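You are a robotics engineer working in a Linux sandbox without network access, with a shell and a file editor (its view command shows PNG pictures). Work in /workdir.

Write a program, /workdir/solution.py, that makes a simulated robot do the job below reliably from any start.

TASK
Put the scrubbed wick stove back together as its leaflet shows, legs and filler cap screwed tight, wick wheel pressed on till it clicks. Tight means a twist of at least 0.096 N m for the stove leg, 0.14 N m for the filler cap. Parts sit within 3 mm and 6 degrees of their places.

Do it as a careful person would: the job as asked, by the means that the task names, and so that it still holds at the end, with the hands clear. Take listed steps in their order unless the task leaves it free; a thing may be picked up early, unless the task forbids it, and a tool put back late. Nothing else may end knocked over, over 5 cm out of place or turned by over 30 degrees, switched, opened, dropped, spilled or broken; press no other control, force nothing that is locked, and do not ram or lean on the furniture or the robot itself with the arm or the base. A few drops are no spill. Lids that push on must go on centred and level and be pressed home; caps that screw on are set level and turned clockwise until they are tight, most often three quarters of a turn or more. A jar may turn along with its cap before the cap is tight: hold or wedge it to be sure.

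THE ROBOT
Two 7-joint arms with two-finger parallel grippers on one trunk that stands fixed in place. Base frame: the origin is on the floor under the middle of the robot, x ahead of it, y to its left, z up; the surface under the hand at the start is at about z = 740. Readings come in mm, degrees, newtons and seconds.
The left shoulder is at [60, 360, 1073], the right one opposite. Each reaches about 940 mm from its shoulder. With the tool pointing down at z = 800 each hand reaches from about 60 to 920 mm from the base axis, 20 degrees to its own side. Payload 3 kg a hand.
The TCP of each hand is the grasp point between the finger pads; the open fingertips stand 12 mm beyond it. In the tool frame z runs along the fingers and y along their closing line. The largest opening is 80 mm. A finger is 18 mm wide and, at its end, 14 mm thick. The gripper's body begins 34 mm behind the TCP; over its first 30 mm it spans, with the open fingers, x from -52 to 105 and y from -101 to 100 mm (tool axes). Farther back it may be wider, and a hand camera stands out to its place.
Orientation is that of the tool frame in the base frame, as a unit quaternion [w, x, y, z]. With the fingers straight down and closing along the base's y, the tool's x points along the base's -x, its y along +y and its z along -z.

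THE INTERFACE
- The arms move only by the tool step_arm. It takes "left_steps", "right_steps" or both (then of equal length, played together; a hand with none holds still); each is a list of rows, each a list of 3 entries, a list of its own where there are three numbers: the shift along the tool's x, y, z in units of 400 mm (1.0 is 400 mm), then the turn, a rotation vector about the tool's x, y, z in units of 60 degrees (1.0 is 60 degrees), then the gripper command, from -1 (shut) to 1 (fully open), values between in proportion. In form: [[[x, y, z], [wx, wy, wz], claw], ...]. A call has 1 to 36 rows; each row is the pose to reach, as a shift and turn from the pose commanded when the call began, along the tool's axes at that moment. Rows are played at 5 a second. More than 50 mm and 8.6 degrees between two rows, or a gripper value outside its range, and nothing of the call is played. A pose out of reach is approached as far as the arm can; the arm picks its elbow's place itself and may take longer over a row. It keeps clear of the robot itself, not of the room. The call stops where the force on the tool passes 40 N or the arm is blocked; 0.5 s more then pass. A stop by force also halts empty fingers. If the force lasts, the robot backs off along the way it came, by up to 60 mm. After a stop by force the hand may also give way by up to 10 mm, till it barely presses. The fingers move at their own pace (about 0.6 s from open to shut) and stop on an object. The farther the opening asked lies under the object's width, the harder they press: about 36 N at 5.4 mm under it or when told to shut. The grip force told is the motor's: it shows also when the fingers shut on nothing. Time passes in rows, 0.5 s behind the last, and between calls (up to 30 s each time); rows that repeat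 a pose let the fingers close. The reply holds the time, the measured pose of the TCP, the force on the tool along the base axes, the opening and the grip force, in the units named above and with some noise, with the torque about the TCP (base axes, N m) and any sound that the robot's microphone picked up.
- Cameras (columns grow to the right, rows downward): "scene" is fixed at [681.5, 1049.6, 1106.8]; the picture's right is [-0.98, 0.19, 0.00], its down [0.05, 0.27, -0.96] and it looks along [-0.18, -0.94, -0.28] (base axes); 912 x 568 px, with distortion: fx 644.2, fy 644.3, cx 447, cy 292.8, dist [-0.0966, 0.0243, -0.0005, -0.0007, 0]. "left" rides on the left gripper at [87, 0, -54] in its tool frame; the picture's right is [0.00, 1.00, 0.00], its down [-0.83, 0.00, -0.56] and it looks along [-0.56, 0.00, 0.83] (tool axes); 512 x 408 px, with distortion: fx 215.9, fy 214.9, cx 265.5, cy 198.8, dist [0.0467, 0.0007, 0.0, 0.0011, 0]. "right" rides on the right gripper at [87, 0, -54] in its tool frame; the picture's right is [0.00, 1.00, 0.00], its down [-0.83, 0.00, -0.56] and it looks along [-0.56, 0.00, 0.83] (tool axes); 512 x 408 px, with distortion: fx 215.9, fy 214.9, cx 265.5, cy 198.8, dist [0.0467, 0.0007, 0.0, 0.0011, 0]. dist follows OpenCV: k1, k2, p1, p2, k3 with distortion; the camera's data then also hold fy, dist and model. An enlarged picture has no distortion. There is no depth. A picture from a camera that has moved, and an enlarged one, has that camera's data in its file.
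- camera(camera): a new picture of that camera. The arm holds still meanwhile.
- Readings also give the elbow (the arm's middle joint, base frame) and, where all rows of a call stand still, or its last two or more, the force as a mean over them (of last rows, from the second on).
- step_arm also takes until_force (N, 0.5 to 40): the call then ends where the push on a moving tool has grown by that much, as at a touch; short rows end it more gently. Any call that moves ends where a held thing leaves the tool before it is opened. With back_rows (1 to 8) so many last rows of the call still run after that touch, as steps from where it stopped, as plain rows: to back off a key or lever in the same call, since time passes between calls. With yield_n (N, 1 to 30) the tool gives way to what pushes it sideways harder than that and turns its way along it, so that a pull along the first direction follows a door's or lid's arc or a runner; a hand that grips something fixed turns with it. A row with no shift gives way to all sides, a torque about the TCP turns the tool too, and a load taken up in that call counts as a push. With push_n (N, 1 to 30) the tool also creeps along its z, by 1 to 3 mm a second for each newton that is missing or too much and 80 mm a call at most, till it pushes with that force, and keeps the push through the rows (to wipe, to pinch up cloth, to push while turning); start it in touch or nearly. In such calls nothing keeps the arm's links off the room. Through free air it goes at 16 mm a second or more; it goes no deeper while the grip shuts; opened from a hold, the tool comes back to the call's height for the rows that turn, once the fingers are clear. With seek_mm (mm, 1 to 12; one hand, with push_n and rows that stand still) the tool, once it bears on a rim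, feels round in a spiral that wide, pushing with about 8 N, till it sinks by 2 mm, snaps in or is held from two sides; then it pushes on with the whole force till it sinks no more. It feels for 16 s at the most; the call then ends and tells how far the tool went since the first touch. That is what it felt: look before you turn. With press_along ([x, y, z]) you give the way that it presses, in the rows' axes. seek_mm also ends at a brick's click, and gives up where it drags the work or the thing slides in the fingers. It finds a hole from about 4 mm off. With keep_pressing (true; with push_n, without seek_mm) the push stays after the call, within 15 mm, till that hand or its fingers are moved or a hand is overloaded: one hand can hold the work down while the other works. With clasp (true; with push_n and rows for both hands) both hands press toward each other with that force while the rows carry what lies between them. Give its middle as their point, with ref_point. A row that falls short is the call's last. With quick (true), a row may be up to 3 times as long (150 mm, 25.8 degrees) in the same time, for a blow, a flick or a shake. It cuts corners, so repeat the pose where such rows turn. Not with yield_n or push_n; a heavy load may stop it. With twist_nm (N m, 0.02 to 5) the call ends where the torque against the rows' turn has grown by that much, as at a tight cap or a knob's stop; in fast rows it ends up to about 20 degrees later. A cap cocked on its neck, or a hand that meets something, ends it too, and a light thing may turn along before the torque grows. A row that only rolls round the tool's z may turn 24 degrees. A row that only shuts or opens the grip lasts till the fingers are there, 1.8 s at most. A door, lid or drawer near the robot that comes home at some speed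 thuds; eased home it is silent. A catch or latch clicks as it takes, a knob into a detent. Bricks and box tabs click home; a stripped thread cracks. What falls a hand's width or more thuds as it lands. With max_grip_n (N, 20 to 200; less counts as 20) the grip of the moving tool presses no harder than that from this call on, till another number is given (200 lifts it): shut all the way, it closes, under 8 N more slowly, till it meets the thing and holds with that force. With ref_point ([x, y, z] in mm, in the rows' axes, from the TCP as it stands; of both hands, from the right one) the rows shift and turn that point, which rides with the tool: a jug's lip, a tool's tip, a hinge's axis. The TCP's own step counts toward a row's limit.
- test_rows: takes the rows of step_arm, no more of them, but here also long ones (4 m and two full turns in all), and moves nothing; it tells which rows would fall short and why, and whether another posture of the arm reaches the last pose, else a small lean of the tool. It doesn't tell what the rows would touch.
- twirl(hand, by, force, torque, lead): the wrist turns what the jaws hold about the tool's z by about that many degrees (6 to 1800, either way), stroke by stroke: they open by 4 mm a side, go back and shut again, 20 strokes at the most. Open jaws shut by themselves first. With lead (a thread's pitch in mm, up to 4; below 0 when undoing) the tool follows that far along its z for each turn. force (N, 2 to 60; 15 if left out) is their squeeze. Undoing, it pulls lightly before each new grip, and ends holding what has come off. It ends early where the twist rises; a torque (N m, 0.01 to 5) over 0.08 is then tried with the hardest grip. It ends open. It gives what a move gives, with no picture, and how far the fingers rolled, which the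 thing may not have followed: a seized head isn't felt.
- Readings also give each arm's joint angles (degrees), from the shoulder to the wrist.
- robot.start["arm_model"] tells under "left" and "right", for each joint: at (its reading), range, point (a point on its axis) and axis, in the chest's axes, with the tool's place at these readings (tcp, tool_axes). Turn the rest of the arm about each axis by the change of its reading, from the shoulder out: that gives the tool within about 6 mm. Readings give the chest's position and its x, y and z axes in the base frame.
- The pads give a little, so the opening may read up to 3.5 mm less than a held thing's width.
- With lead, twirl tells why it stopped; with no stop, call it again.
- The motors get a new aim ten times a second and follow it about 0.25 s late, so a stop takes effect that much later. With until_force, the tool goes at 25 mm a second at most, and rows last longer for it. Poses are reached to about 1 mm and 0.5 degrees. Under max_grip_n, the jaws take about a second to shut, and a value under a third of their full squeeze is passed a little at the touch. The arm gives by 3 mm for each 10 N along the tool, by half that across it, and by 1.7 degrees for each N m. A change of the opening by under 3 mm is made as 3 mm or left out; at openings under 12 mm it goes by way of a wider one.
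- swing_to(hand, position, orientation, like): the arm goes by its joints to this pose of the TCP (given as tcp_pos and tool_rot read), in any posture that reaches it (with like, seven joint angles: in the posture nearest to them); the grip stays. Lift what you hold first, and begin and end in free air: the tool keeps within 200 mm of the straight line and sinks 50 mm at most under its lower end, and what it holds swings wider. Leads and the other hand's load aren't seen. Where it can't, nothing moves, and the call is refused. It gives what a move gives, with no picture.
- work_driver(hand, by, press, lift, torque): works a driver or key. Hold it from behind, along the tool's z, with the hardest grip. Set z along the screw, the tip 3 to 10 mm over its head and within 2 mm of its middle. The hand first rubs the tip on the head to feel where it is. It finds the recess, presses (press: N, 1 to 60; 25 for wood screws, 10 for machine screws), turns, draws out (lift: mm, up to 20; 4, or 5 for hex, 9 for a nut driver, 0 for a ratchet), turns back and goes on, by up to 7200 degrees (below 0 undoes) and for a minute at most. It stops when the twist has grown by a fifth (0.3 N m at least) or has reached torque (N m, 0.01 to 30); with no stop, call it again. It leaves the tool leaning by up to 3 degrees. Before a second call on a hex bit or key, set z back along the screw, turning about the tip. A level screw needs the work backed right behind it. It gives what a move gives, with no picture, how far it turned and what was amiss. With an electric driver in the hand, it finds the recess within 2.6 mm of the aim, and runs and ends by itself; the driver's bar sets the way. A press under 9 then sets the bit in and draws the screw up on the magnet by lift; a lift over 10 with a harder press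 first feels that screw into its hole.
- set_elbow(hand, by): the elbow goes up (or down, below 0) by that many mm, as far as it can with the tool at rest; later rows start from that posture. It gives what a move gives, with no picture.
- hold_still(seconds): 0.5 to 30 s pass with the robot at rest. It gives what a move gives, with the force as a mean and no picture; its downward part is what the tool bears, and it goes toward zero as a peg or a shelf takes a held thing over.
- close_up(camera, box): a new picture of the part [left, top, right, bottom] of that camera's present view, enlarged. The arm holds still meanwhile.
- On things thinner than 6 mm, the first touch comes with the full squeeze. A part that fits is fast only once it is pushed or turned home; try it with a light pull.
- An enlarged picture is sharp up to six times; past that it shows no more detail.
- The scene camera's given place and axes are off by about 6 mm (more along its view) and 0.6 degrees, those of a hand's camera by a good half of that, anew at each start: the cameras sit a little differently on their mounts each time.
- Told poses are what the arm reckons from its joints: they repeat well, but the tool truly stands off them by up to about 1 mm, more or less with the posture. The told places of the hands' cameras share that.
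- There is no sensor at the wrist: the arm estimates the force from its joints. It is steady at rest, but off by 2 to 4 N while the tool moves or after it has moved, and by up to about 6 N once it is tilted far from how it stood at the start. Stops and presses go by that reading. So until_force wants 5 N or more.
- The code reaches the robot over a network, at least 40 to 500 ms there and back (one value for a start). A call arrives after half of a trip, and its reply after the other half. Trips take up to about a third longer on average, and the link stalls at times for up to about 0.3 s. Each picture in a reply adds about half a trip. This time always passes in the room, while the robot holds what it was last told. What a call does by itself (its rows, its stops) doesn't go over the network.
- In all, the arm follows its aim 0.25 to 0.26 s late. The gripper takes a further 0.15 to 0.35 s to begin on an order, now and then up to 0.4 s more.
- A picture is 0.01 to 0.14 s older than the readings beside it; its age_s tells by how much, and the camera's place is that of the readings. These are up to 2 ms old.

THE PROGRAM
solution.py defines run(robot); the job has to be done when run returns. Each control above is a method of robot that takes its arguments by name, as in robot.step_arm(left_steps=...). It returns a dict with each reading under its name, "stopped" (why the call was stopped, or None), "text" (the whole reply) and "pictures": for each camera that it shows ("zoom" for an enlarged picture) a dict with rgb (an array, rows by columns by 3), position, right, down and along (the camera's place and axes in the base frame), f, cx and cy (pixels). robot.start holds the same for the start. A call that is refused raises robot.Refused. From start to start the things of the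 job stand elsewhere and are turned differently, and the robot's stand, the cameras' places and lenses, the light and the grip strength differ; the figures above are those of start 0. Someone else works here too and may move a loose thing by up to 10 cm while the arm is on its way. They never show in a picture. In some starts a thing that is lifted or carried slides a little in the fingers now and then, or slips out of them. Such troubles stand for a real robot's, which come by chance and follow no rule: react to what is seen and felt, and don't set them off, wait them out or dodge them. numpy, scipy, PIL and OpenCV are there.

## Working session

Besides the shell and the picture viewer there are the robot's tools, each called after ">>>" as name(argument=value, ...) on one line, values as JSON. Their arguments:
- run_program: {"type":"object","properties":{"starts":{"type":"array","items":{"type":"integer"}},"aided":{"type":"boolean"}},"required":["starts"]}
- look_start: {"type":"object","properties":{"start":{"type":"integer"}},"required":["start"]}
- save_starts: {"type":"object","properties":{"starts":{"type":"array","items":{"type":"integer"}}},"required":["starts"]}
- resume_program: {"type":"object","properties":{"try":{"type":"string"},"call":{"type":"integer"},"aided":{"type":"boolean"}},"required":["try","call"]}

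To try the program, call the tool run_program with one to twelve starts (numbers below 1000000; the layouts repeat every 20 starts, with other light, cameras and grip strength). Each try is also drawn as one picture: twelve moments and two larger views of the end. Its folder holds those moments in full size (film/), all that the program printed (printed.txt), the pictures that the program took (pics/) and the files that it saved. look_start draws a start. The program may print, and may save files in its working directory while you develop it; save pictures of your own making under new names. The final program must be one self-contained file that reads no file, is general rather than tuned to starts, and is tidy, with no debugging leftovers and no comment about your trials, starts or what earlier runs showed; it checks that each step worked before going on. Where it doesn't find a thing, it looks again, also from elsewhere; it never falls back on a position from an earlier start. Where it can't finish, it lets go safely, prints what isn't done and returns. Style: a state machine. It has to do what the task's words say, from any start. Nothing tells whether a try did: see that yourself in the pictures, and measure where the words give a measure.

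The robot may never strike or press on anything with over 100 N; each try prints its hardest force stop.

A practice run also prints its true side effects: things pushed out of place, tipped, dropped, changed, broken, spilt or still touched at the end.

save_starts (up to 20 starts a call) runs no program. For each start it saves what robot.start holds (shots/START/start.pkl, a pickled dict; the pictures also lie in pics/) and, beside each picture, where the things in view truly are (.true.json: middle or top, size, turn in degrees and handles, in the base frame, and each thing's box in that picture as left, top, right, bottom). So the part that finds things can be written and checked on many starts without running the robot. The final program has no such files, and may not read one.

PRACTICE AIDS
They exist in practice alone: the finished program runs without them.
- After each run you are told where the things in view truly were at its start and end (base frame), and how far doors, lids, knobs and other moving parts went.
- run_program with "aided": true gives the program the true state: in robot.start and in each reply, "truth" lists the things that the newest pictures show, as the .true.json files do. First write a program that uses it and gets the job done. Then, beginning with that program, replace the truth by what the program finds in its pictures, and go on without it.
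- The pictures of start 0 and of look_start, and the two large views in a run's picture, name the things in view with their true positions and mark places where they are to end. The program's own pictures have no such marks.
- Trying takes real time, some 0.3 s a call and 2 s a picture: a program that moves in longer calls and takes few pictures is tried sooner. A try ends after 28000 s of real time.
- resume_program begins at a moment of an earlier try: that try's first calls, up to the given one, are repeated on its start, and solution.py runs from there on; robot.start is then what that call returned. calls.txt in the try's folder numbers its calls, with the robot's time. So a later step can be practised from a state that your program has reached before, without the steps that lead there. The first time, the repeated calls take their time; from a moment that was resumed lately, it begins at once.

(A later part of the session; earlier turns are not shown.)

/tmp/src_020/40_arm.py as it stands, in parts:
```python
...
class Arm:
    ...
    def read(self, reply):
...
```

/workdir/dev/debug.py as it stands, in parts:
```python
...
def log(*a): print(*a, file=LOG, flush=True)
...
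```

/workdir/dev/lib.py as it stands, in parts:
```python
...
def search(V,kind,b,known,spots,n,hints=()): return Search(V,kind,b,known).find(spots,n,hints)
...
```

>>> run_program(starts=[40,42,44,47,51,54])

```text
start 40: the program ran to its end; ended at 5081 s after 1971 calls; force stops 0; side effects: none; picture: runs/021_start40/film.png
truly, at the start (base frame, mm): brass wick holder middle [534.0, 316.0, 770.0], turned -107.0 degrees; brass wick holder middle [570.0, 298.0, 770.0], turned 176.0 degrees; brass wick holder middle [510.0, 492.0, 760.0], turned -2.0 degrees; brass wick holder middle [458.0, 196.0, 770.0], turned 116.0 degrees; brass wick holder middle [426.0, 372.0, 760.0], turned 0.0 degrees; brass wick holder middle [519.0, 230.0, 770.0], turned -107.0 degrees; wick trough middle [525.0, -155.0, 762.0], turned -90.0 degrees; narrow flame sleeve middle [643.0, 227.0, 785.0], turned -118.0 degrees; wide flame sleeve middle [760.0, 154.0, 786.0], turned -113.0 degrees; chimney jacket middle [756.0, 5.0, 798.0], turned 93.0 degrees; flame spreader middle [495.0, -280.0, 762.0], turned -90.0 degrees; stove top plate middle [725.0, 421.0, 757.0], turned 88.0 degrees; pot stand middle [736.0, -364.0, 766.0], turned -4.0 degrees; fuel strainer middle [571.0, -273.0, 761.0], turned -128.0 degrees; stove leg middle [495.0, 350.0, 823.0], turned -90.0 degrees; stove leg middle [495.0, 400.0, 823.0], turned -90.0 degrees
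truly, at the end (base frame, mm): brass wick holder middle [587.0, 64.0, 822.0], turned -105.0 degrees; brass wick holder middle [554.0, 9.0, 822.0], turned 176.0 degrees; brass wick holder middle [523.0, 64.0, 822.0], turned -36.0 degrees; brass wick holder middle [555.0, 83.0, 822.0], turned -116.0 degrees; brass wick holder middle [523.0, 27.0, 822.0], turned 3.0 degrees; brass wick holder middle [587.0, 27.0, 822.0], turned -113.0 degrees; wick trough middle [555.0, 46.0, 836.0], turned -91.0 degrees; narrow flame sleeve middle [643.0, 227.0, 785.0], turned -118.0 degrees; wide flame sleeve middle [690.0, -142.0, 786.0], turned -114.0 degrees; chimney jacket middle [756.0, 5.0, 798.0], turned 93.0 degrees; flame spreader middle [495.0, -280.0, 762.0], turned -90.0 degrees; stove top plate middle [725.0, 421.0, 757.0], turned 89.0 degrees; pot stand middle [736.0, -364.0, 766.0], turned -4.0 degrees; stove leg middle [644.0, 45.0, 875.0], turned -82.0 degrees; stove leg middle [230.0, 19.0, 54.0], turned -94.0 degrees; stove leg middle [509.0, 124.0, 875.0], turned -95.0 degrees
carry: dropped
carry: dropped
locate: the wick wheel is not where it was
locate: the wick wheel is not where it was
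locate: the wick wheel is not where it was
locate: the wick wheel is not where it was
carry: dropped
carry: dropped
seat: the left hand met something
carry: dropped
locate: the wick holder is not where it was
locate: the wick holder is not where it was
locate: the wick holder is not where it was
locate: the wick holder is not where it was
locate: the wick holder is not where it was
carry: dropped
carry: dropped
carry: dropped
locate: the leg is not where it was
locate: the leg is not where it was
locate: the leg is not where it was
locate: the leg is not where it was
locate: the leg is not where it was
locate: the leg is not where it was
locate: the leg is not where it was
not done: 1 x leg
not done: 1 x narrow sleeve
not done: 1 x wide sleeve
not done: 1 x jacket
not done: 1 x flame spreader
not done: 1 x top plate
not done: 1 x pot stand

start 42: the program ran to its end; ended at 3493 s after 1445 calls; force stops 0; side effects: stove wick5 on the floor; picture: runs/021_start42/film.png
truly, at the start (base frame, mm): brass wick holder middle [417.0, 129.0, 770.0], turned 83.0 degrees; brass wick holder middle [446.0, 70.0, 770.0], turned 176.0 degrees; brass wick holder middle [365.0, 119.0, 746.0], turned -91.0 degrees; brass wick holder middle [501.0, 312.0, 770.0], turned -124.0 degrees; brass wick holder middle [394.0, 209.0, 770.0], turned -47.0 degrees; brass wick holder middle [379.0, 37.0, 760.0], turned -141.0 degrees; wick trough middle [475.0, -255.0, 762.0], turned -90.0 degrees; narrow flame sleeve middle [744.0, -85.0, 785.0], turned 25.0 degrees; wide flame sleeve middle [723.0, 88.0, 786.0], turned 77.0 degrees; chimney jacket middle [675.0, -200.0, 798.0], turned -90.0 degrees; flame spreader middle [400.0, -438.0, 762.0], turned 149.0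 degrees; stove top plate middle [639.0, 284.0, 757.0], turned -179.0 degrees; pot stand middle [672.0, -434.0, 766.0], turned -9.0 degrees; fuel strainer middle [429.0, -508.0, 751.0], turned -73.0 degrees; stove leg middle [445.0, 250.0, 823.0], turned -90.0 degrees; stove leg middle [445.0, 300.0, 823.0], turned -90.0 degrees
truly, at the end (base frame, mm): brass wick holder middle [504.0, -92.0, 822.0], turned 78.0 degrees; brass wick holder middle [536.0, -37.0, 822.0], turned 177.0 degrees; brass wick holder middle [536.0, -74.0, 822.0], turned -54.0 degrees; brass wick holder middle [473.0, -37.0, 822.0], turned -112.0 degrees; brass wick holder middle [472.0, -74.0, 822.0], turned -35.0 degrees; wick trough middle [505.0, -55.0, 834.0], turned -150.0 degrees; narrow flame sleeve middle [744.0, -85.0, 785.0], turned 25.0 degrees; wide flame sleeve middle [669.0, 6.0, 786.0], turned 82.0 degrees; chimney jacket middle [675.0, -200.0, 798.0], turned -90.0 degrees; flame spreader middle [400.0, -438.0, 762.0], turned 149.0 degrees; stove top plate middle [639.0, 284.0, 757.0], turned -179.0 degrees; pot stand middle [672.0, -434.0, 766.0], turned -9.0 degrees; stove leg middle [460.0, 62.0, 797.0], turned -96.0 degrees; stove leg middle [594.0, -55.0, 875.0], turned -81.0 degrees; stove leg middle [180.0, 45.0, 54.0], turned -149.0 degrees; filler cap middle [421.0, -56.0, 820.0], turned -94.0 degrees
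carry: dropped
carry: dropped
carry: dropped
carry: dropped
carry: dropped
locate: the wick holder is not where it was
locate: the wick holder is not where it was
locate: the wick holder is not where it was
choose: no wick holder is to be seen
carry: dropped
carry: dropped
carry: dropped
locate: the leg is not where it was
pick: the leg has moved
not done: 2 x leg
not done: 1 x narrow sleeve
not done: 1 x wide sleeve
not done: 1 x jacket
not done: 1 x flame spreader
not done: 1 x top plate
not done: 1 x pot stand

start 44: the program ran to its end; ended at 3208 s after 1357 calls; force stops 0; side effects: stove wheel on the floor; picture: runs/021_start44/film.png
truly, at the start (base frame, mm): brass wick holder middle [530.0, 188.0, 770.0], turned 39.0 degrees; brass wick holder middle [582.0, 188.0, 770.0], turned 168.0 degrees; brass wick holder middle [493.0, 210.0, 770.0], turned -90.0 degrees; brass wick holder middle [475.0, 95.0, 760.0], turned -142.0 degrees; brass wick holder middle [607.0, 114.0, 770.0], turned -136.0 degrees; brass wick holder middle [510.0, 240.0, 770.0], turned -138.0 degrees; wick trough middle [575.0, -255.0, 762.0], turned -90.0 degrees; narrow flame sleeve middle [768.0, -94.0, 785.0], turned 177.0 degrees; wide flame sleeve middle [793.0, 75.0, 786.0], turned 134.0 degrees; chimney jacket middle [775.0, -200.0, 798.0], turned -90.0 degrees; flame spreader middle [612.0, -378.0, 762.0], turned 156.0 degrees; stove top plate middle [754.0, 301.0, 757.0], turned -77.0 degrees; pot stand middle [799.0, -405.0, 766.0], turned -71.0 degrees; fuel strainer middle [480.0, -335.0, 751.0], turned -75.0 degrees; stove leg middle [545.0, 250.0, 823.0], turned -90.0 degrees; stove leg middle [545.0, 300.0, 823.0], turned -90.0 degrees
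truly, at the end (base frame, mm): brass wick holder middle [636.0, -74.0, 822.0], turned -108.0 degrees; brass wick holder middle [636.0, -36.0, 822.0], turned 168.0 degrees; brass wick holder middle [604.0, -18.0, 822.0], turned 146.0 degrees; brass wick holder middle [571.0, -37.0, 822.0], turned -140.0 degrees; brass wick holder middle [572.0, -74.0, 822.0], turned -140.0 degrees; brass wick holder middle [604.0, -92.0, 822.0], turned 86.0 degrees; wick trough middle [572.0, -245.0, 762.0], turned -90.0 degrees; narrow flame sleeve middle [768.0, -94.0, 785.0], turned 177.0 degrees; wide flame sleeve middle [751.0, 307.0, 786.0], turned 134.0 degrees; chimney jacket middle [691.0, -313.0, 798.0], turned -93.0 degrees; flame spreader middle [612.0, -378.0, 762.0], turned 156.0 degrees; stove top plate middle [754.0, 301.0, 757.0], turned -77.0 degrees; pot stand middle [799.0, -405.0, 766.0], turned -71.0 degrees; stove leg middle [545.0, 250.0, 823.0], turned -90.0 degrees; stove leg middle [545.0, 300.0, 823.0], turned -90.0 degrees; stove leg middle [545.0, 350.0, 823.0], turned -90.0 degrees
carry: dropped
carry: dropped
locate: the wick wheel is not where it was
carry: dropped
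pick: the filler cap has moved
carry: dropped
carry: the wick holder does not show in the hand
pick: the jaws shut to 10.6 mm on the wick holder
pick: the jaws shut to 10.4 mm on the wick holder
not done: 1 x wick trough
not done: 3 x leg
not done: 1 x narrow sleeve
not done: 1 x wide sleeve
not done: 1 x jacket
not done: 1 x flame spreader
not done: 1 x top plate
not done: 1 x pot stand

start 47: the program ran to its end; ended at 4078 s after 1720 calls; force stops 0; side effects: stove leg0 was dropped, not set down; stove plate was dropped, not set down; stove inner was dropped, not set down; stove jacket was dropped, not set down; picture: runs/021_start47/film.png
truly, at the start (base frame, mm): brass wick holder middle [378.0, 177.0, 760.0], turned -127.0 degrees; brass wick holder middle [366.0, 148.0, 746.0], turned 88.0 degrees; brass wick holder middle [491.0, 282.0, 770.0], turned -39.0 degrees; brass wick holder middle [474.0, 339.0, 770.0], turned 164.0 degrees; brass wick holder middle [519.0, 221.0, 770.0], turned 8.0 degrees; brass wick holder middle [589.0, 75.0, 770.0], turned -77.0 degrees; wick trough middle [475.0, -255.0, 762.0], turned -90.0 degrees; narrow flame sleeve middle [698.0, -60.0, 785.0], turned -90.0 degrees; wide flame sleeve middle [704.0, 50.0, 786.0], turned 65.0 degrees; chimney jacket middle [731.0, -188.0, 798.0], turned 5.0 degrees; flame spreader middle [445.0, -380.0, 762.0], turned -90.0 degrees; stove top plate middle [627.0, 354.0, 757.0], turned 176.0 degrees; pot stand middle [716.0, -430.0, 766.0], turned -73.0 degrees; fuel strainer middle [587.0, -482.0, 761.0], turned 86.0 degrees; stove leg middle [445.0, 250.0, 823.0], turned -90.0 degrees; stove leg middle [445.0, 300.0, 823.0], turned -90.0 degrees
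truly, at the end (base frame, mm): brass wick holder middle [499.0, -94.0, 822.0], turned -130.0 degrees; brass wick holder middle [531.0, -38.0, 822.0], turned -154.0 degrees; brass wick holder middle [467.0, -39.0, 822.0], turned -30.0 degrees; brass wick holder middle [467.0, -76.0, 822.0], turned 160.0 degrees; brass wick holder middle [499.0, -20.0, 822.0], turned 7.0 degrees; brass wick holder middle [531.0, -75.0, 822.0], turned -81.0 degrees; wick trough middle [499.0, -56.0, 834.0], turned -30.0 degrees; narrow flame sleeve middle [467.0, 264.0, 778.0], turned -169.0 degrees; wide flame sleeve middle [498.0, -56.0, 862.0], turned 74.0 degrees; chimney jacket middle [600.0, -70.0, 890.0], turned 75.0 degrees; flame spreader middle [445.0, -380.0, 762.0], turned -90.0 degrees; stove top plate middle [549.0, 98.0, 796.0], turned 158.0 degrees; pot stand middle [716.0, -430.0, 766.0], turned -73.0 degrees; stove leg middle [454.0, 21.0, 875.0], turned 11.0 degrees; stove leg middle [589.0, -57.0, 875.0], turned -80.0 degrees; stove leg middle [454.0, -135.0, 875.0], turned -97.0 degrees
carry: dropped
locate: the fuel strainer is not where it was
locate: the fuel strainer is not where it was
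carry: dropped
locate: the wick wheel is not where it was
locate: the wick wheel is not where it was
carry: dropped
carry: dropped
carry: dropped
carry: dropped
seat: the narrow sleeve does not go into its place
locate: the narrow sleeve is not where it was
carry: dropped
carry: dropped
choose: no jacket is to be seen
carry: dropped
seat: the top plate does not show in the hand
seat: the left hand met something
seat: the top plate does not show in the hand
carry: the top plate does not show in the hand
not done: 1 x top plate
not done: 1 x pot stand

start 51: the program ran to its end; ended at 3976 s after 1814 calls; force stops 0; side effects: stove strainer on the floor; picture: runs/021_start51/film.png
truly, at the start (base frame, mm): brass wick holder middle [343.0, 332.0, 770.0], turned 155.0 degrees; brass wick holder middle [344.0, 240.0, 770.0], turned -59.0 degrees; brass wick holder middle [364.0, 202.0, 770.0], turned 31.0 degrees; brass wick holder middle [454.0, 195.0, 770.0], turned 54.0 degrees; brass wick holder middle [439.0, 271.0, 770.0], turned -50.0 degrees; brass wick holder middle [319.0, 147.0, 746.0], turned 91.0 degrees; wick trough middle [425.0, -205.0, 762.0], turned -90.0 degrees; narrow flame sleeve middle [612.0, -35.0, 785.0], turned -13.0 degrees; wide flame sleeve middle [691.0, 171.0, 786.0], turned -6.0 degrees; chimney jacket middle [571.0, -196.0, 798.0], turned 85.0 degrees; flame spreader middle [422.0, -327.0, 762.0], turned -62.0 degrees; stove top plate middle [579.0, 372.0, 757.0], turned 92.0 degrees; pot stand middle [582.0, -401.0, 766.0], turned 85.0 degrees; fuel strainer middle [350.0, -410.0, 761.0], turned -15.0 degrees; stove leg middle [395.0, 300.0, 823.0], turned -90.0 degrees; stove leg middle [395.0,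 350.0, 823.0], turned -90.0 degrees
truly, at the end (base frame, mm): brass wick holder middle [421.0, 14.0, 822.0], turned -175.0 degrees; brass wick holder middle [454.0, 32.0, 822.0], turned 22.0 degrees; brass wick holder middle [485.0, -24.0, 822.0], turned 29.0 degrees; brass wick holder middle [453.0, -42.0, 822.0], turned 55.0 degrees; brass wick holder middle [421.0, -23.0, 822.0], turned -92.0 degrees; brass wick holder middle [485.0, 13.0, 822.0], turned 144.0 degrees; wick trough middle [453.0, -6.0, 834.0], turned -90.0 degrees; narrow flame sleeve middle [453.0, -6.0, 861.0], turned -16.0 degrees; wide flame sleeve middle [453.0, -6.0, 862.0], turned 16.0 degrees; chimney jacket middle [727.0, -74.0, 803.0], turned -171.0 degrees; flame spreader middle [453.0, -6.0, 901.0], turned -75.0 degrees; stove top plate middle [453.0, -5.0, 945.0], turned 30.0 degrees; pot stand middle [453.0, -5.0, 956.0], turned 89.0 degrees; fuel strainer middle [188.0, -303.0, 11.0], turned -150.0 degrees; stove leg middle [407.0, -82.0, 875.0], turned 98.0 degrees; stove leg middle [543.0, -6.0, 875.0], turned -85.0 degrees
carry: dropped
choose: no fuel strainer is to be seen
carry: dropped
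pick: the filler cap has moved
carry: dropped
carry: dropped
carry: dropped
carry: dropped
carry: dropped
carry: dropped
carry: dropped
carry: dropped
plan: no way to take the jacket
carry: dropped
carry: dropped
carry: dropped

start 54: the program ran to its end; ended at 4152 s after 1862 calls; force stops 0; side effects: none; picture: runs/021_start54/film.png
truly, at the start (base frame, mm): brass wick holder middle [430.0, 164.0, 760.0], turned 21.0 degrees; brass wick holder middle [484.0, 317.0, 770.0], turned 7.0 degrees; brass wick holder middle [578.0, 240.0, 770.0], turned -119.0 degrees; brass wick holder middle [569.0, 210.0, 770.0], turned -32.0 degrees; brass wick holder middle [526.0, 491.0, 760.0], turned -25.0 degrees; brass wick holder middle [533.0, 393.0, 770.0], turned -76.0 degrees; wick trough middle [525.0, -155.0, 762.0], turned -90.0 degrees; narrow flame sleeve middle [796.0, 72.0, 785.0], turned -132.0 degrees; wide flame sleeve middle [728.0, 173.0, 786.0], turned -90.0 degrees; chimney jacket middle [725.0, -100.0, 798.0], turned -90.0 degrees; flame spreader middle [447.0, -284.0, 762.0], turned 119.0 degrees; stove top plate middle [720.0, 436.0, 757.0], turned 129.0 degrees; pot stand middle [693.0, -329.0, 766.0], turned 94.0 degrees; fuel strainer middle [447.0, -384.0, 761.0], turned 58.0 degrees; stove leg middle [495.0, 350.0, 823.0], turned -90.0 degrees; stove leg middle [495.0, 400.0, 823.0], turned -90.0 degrees
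truly, at the end (base frame, mm): brass wick holder middle [585.0, 63.0, 822.0], turned 25.0 degrees; brass wick holder middle [521.0, 63.0, 822.0], turned 3.0 degrees; brass wick holder middle [586.0, 26.0, 822.0], turned -121.0 degrees; brass wick holder middle [553.0, 81.0, 822.0], turned 146.0 degrees; brass wick holder middle [522.0, 26.0, 822.0], turned -53.0 degrees; brass wick holder middle [554.0, 7.0, 822.0], turned -72.0 degrees; wick trough middle [553.0, 44.0, 834.0], turned -90.0 degrees; wide flame sleeve middle [553.0, 44.0, 862.0], turned -42.0 degrees; chimney jacket middle [553.0, 44.0, 874.0], turned -112.0 degrees; flame spreader middle [554.0, 44.0, 901.0], turned 120.0 degrees; stove top plate middle [554.0, 44.0, 945.0], turned 151.0 degrees; pot stand middle [647.0, -176.0, 766.0], turned -43.0 degrees; stove leg middle [643.0, 46.0, 875.0], turned -87.0 degrees; stove leg middle [510.0, -34.0, 875.0], turned -83.0 degrees; stove leg middle [507.0, 122.0, 875.0], turned -83.0 degrees; filler cap middle [470.0, 43.0, 820.0], turned 20.0 degrees
carry: dropped
carry: dropped
carry: dropped
carry: dropped
carry: dropped
pick: the jaws shut to 23.7 mm on the wick holder
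pick: the jaws shut to 0.0 mm on the wick holder
carry: dropped
pick: the wick trough has moved
carry: dropped
carry: dropped
carry: dropped
carry: dropped
carry: dropped
carry: dropped
carry: dropped
carry: dropped
pick: the jaws shut to 0.0 mm on the pot stand
pick: the jaws shut to 0.0 mm on the pot stand
pick: the jaws shut to 0.0 mm on the pot stand
pick: the jaws shut to 0.0 mm on the pot stand
pick: the jaws shut to 0.0 mm on the pot stand
pick: the jaws shut to 0.0 mm on the pot stand
```

```bash
cd /workdir; cat > dev/drops.py <<'E'
import sys,re,glob,os
for f in sorted(glob.glob(f'/workdir/runs/{sys.argv[1]}_*/log.txt')):
    L=open(f).read().split('\n'); print('==',f.split('/')[-2]); st=''; cur=None
    for l in L:
        m=re.match(r'\[(\d+)\] #\d+ t\d+ r\d+ (\w+) ?(.*)',l)
        if m: n,st,name=m.groups(); continue
        if 'DROP at' in l:
            if cur: print(cur)
            cur=f"{n:>3} {name[-9:]:9s} r{re.search(r'row (.*) \[',l)[1].replace(' of ','/')} z{float(l.split()[-1].strip(']') or l.split()[-2]):.0f}:"; continue
        if cur is None: continue
        if l.startswith('    at ') :
            v=re.findall(r'-?[\d.]+(?:e-?\d+)?',l); cur+=f" {n}@({float(v[0]):.0f},{float(v[1]):.0f},{float(v[2]):.0f})t{float(v[6]):.0f}l{v[7]}"
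        if '!!!!' in l and 'dropped' not in l: cur+=f" {n}!"+' '.join(l.split()[-3:])
        if l.startswith('    sits') and 'CHOOSE' in l: print(cur+' OK'); cur=None
    if cur: print(cur)
E
python dev/drops.py 021 | cut -c1-330
```

```text
== 021_start40
  6  strainer r2/15 z819: 10@(556,-222,761)t0l0.96 OK
 21 ick wheel r9/18 z883: 25@(760,189,764)t111l0.53 27@(759,154,782)t0l0.76 33@(691,-145,783)t0l0.74 36!where it was 40!where it was 44!where it was 48!where it was 50!UP wick wheel 52@(584,-368,762)t0l0.96
 55 iller cap r13/18 z869: 59@(479,-106,769)t38l0.97 65@(550,-344,762)t0l0.90 OK
 77 ck holder r7/10 z876: 81@(519,230,770)t0l0.79 85!hand met something 90@(518,231,770)t0l0.86 OK
117 ck holder r6/19 z918: 121@(447,295,770)t0l0.86 OK
174 ck trough r1/11 z867: 178@(527,-153,762)t0l0.98 OK
189 leg       r14/16 z981: 193@(636,62,875)t0l0.85 OK
205 leg       r14/19 z995: 209@(495,451,823)t0l0.76 OK
== 021_start42
  6  strainer r15/19 z863: 10@(402,-145,762)t177l0.88 16@(526,-368,760)t73l0.91 OK
 27 ick wheel r7/12 z860: 31@(553,29,811)t180l0.91 37@(585,107,763)t90l0.97 43@(641,285,763)t89l0.99 49@(589,109,759)t0l0.87 OK
 61 iller cap r3/17 z815: 65@(481,-374,762)t0l0.94 OK
 85 ck holder r1/10 z865: 89@(446,70,770)t0l0.87 OK
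116 ck holder r5/15 z865: 120@(503,200,770)t0l0.86 OK
146 ck trough r7/11 z883: 150@(482,-185,797)t36l0.97 156@(520,-304,762)t0l0.96 OK
167 leg       r4/17 z938: 171@(451,96,775)t124l0.70 174@(445,300,823)t0l0.75 OK
186 leg       r13/15 z975: 190@(450,89,779)t121l0.79 193@(778,80,783)t69l0.41 195@(723,87,783)t0l0.75 201@(570,116,786)t0l0.80 204@(450,91,777)t122l0.74 207!where it was 211@(450,91,777)t121l0.75 214@(825,71,813)t0l0.41 216!leg has moved 220@(449,92,776)t122l0.72 223@(483,76,785)t68l0.46 225@(570,117,786)t0l0.77 231@(670,5,786)t
== 021_start44
  6  strainer r9/13 z862: 10@(510,-130,761)t0l0.93 OK
 21 ick wheel r5/22 z920: 25@(788,104,764)t112l0.41 27@(794,74,786)t0l0.70 33@(751,306,786)t0l0.67 36!where it was 40@(761,-96,771)t96l0.46 42@(775,-200,798)t0l0.92 48@(691,-313,798)t0l0.84 51@(773,-86,772)t106l0.44 53@(767,-93,782)t0l0.78 54!UP wick wheel 56@(522,-432,762)t0l0.94
 59 iller cap r6/16 z828: 63@(456,-255,752)t178l0.99 69@(547,-428,765)t89l0.99 75@(551,-435,762)t0l0.95 77!cap has moved 81@(520,-363,762)t0l0.89 OK
123 ck holder r6/15 z870: 127@(549,79,756)t90l0.92 130@(499,186,756)t90l0.88 133@(509,279,756)t90l0.96 136!in the hand 141@(507,279,756)t91l0.79 147@(547,-420,756)t91l0.78 OK
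== 021_start47
  6  strainer r11/19 z857: 10@(474,-218,761)t60l0.93 12@(475,-255,761)t0l0.96 18@(542,-424,761)t0l0.91 21!where it was 25@(539,-388,762)t51l0.88 27@(542,-424,761)t0l0.95 33@(591,166,761)t0l0.92 36!where it was 38!UP fuel strainer 40@(378,261,750)t20l0.77
 43 ick wheel r19/22 z862: 47@(709,-69,757)t126l0.56 49@(698,-61,784)t0l0.74 55@(482,-254,784)t0l0.73 58!where it was 62@(695,17,762)t88l0.40 64@(705,50,785)t0l0.81 70@(600,-193,785)t0l0.77 73!where it was 75!UP wick wheel 77@(581,-278,761)t0l0.95 83@(551,-423,761)t0l0.93 OK
127 ck holder r0/17 z881: 131@(491,282,769)t0l0.84 OK
161 ck trough r11/13 z881: 165@(512,-35,854)t0l0.95 OK
185 leg       r10/16 z983: 189@(573,131,758)t89l0.92 192@(445,300,822)t0l0.81 OK
219 ow sleeve r8/16 z1038: 223@(489,-152,835)t0l0.85 231!into its place 236!where it was 240@(523,-208,778)t89l0.83 242@(599,-191,785)t0l0.72 248@(550,-412,785)t0l0.69 251@(523,-208,778)t89l0.86 257@(468,265,775)t91l0.76 258!UP narrow sleeve 260@(551,-413,785)t0l0.70
263 de sleeve r2/20 z870: 267@(546,-367,785)t0l0.73 OK
278 jacket    r12/16 z1064: 281!to be seen 283!GIVE UP jacket 285@(627,354,756)t0l0.91
288 top plate r17/24 z985: 292@(523,83,831)t46l0.85 298!in the hand 303@(524,85,826)t43l0.85 307!hand met something 312@(549,98,794)t21l0.84 316!in the hand 318!in the hand
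== 021_start51
  6  strainer r7/16 z834: 9!to be seen 11!UP fuel strainer 13@(400,221,759)t0l0.91
 16 ick wheel r10/18 z867: 20@(445,167,759)t0l0.88 OK
 69 ck holder r4/10 z866: 73@(402,127,769)t0l0.80 OK
 84 ck holder r10/12 z886: 88@(416,61,808)t90l0.90 91@(439,270,769)t0l0.94 OK
124 ck trough r2/11 z880: 128@(429,-183,761)t0l0.91 134@(541,175,761)t0l0.95 OK
145 leg       r4/16 z930: 149@(529,200,761)t87l0.70 152@(395,350,822)t0l0.77 OK
164 leg       r0/14 z920: 168@(529,204,757)t88l0.69 171@(465,331,758)t89l0.78 177@(582,375,822)t0l0.73 OK
204 ow sleeve r2/17 z981: 208@(613,-35,784)t0l0.81 OK
219 de sleeve r6/17 z977: 223@(587,92,785)t0l0.71 OK
234 jacket    r9/17 z1046: 238@(577,-170,808)t90l0.95 239!take the jacket 241!GIVE UP jacket 243@(422,-328,762)t0l0.94
246  spreader r12/19 z996: 250@(417,-218,762)t0l0.95 OK
261 top plate r1/23 z817: 265@(576,363,756)t0l0.91 OK
276 pot stand r7/23 z917: 280@(559,-250,765)t0l0.92 OK
== 021_start54
  6  strainer r7/17 z830: 10@(404,-129,755)t177l0.86 12@(526,-155,762)t0l0.94 18@(610,-195,762)t0l0.96 21@(405,-129,753)t173l0.97 27@(541,-328,761)t73l1.00 OK
 38 ick wheel r3/14 z862: 42@(462,164,760)t0l0.91 OK
 54 iller cap r4/19 z814: 58@(498,-318,762)t0l0.87 OK
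 70 ck holder r1/10 z868: 74@(418,154,746)t90l0.95 OK
 85 ck holder r3/12 z877: 89@(545,184,756)t89l0.77 92@(578,240,770)t0l0.95 OK
178 ck trough r7/14 z883: 182@(586,-103,792)t29l0.91 188@(561,-184,762)t0l0.98 190!trough has moved 194@(540,-235,762)t0l0.97 OK
214 leg       r5/19 z929: 218@(500,263,823)t0l0.76 OK
230 leg       r10/14 z975: 234@(508,148,823)t0l0.78 OK
246 ow sleeve r14/18 z997: 250@(593,44,875)t34l0.64 256@(529,386,785)t0l0.73 OK
267 de sleeve r10/16 z1040: 271@(756,185,786)t0l0.75 OK
282 jacket    r5/16 z1028: 286@(676,-65,821)t29l0.91 OK
297  spreader r5/21 z913: 301@(482,-180,763)t0l0.94 OK
312 top plate r4/22 z865: 316@(684,350,758)t0l0.90 OK
327 pot stand r15/21 z1002: 331@(648,-176,784)t0l0.71 333!the pot stand 337@(647,-176,784)t0l0.72 339!the pot stand 343@(647,-177,784)t0l0.70 345!the pot stand 349@(648,-176,784)t0l0.71 351!the pot stand 355@(647,-177,784)t0l0.66 357!the pot stand 361@(648,-177,784)t0l0.68 363!the pot stand 365!UP pot stand
```

```bash
cd /workdir; ls; wc -l src/*.py dev/debug.py; ls runs 2>/dev/null | tail -20; ls -d */ 
```

```text
all.txt
dev
log.txt
pics
runs
shots
solution.py
src
start0
   102 src/10_geometry.py
   241 src/20_parts.py
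   298 src/30_vision.py
   339 src/32_bench.py
    55 src/35_kinematics.py
   163 src/40_arm.py
   251 src/50_plan.py
   479 src/60_job.py
   120 dev/debug.py
  2048 total
019_start123
019_start128
020_start20
020_start22
020_start24
020_start26
020_start29
020_start31
020_start33
020_start34
020_start36
020_start37
020_start38
020_start45
021_start40
021_start42
021_start44
021_start47
021_start51
021_start54
dev/
pics/
runs/
shots/
src/
start0/
```

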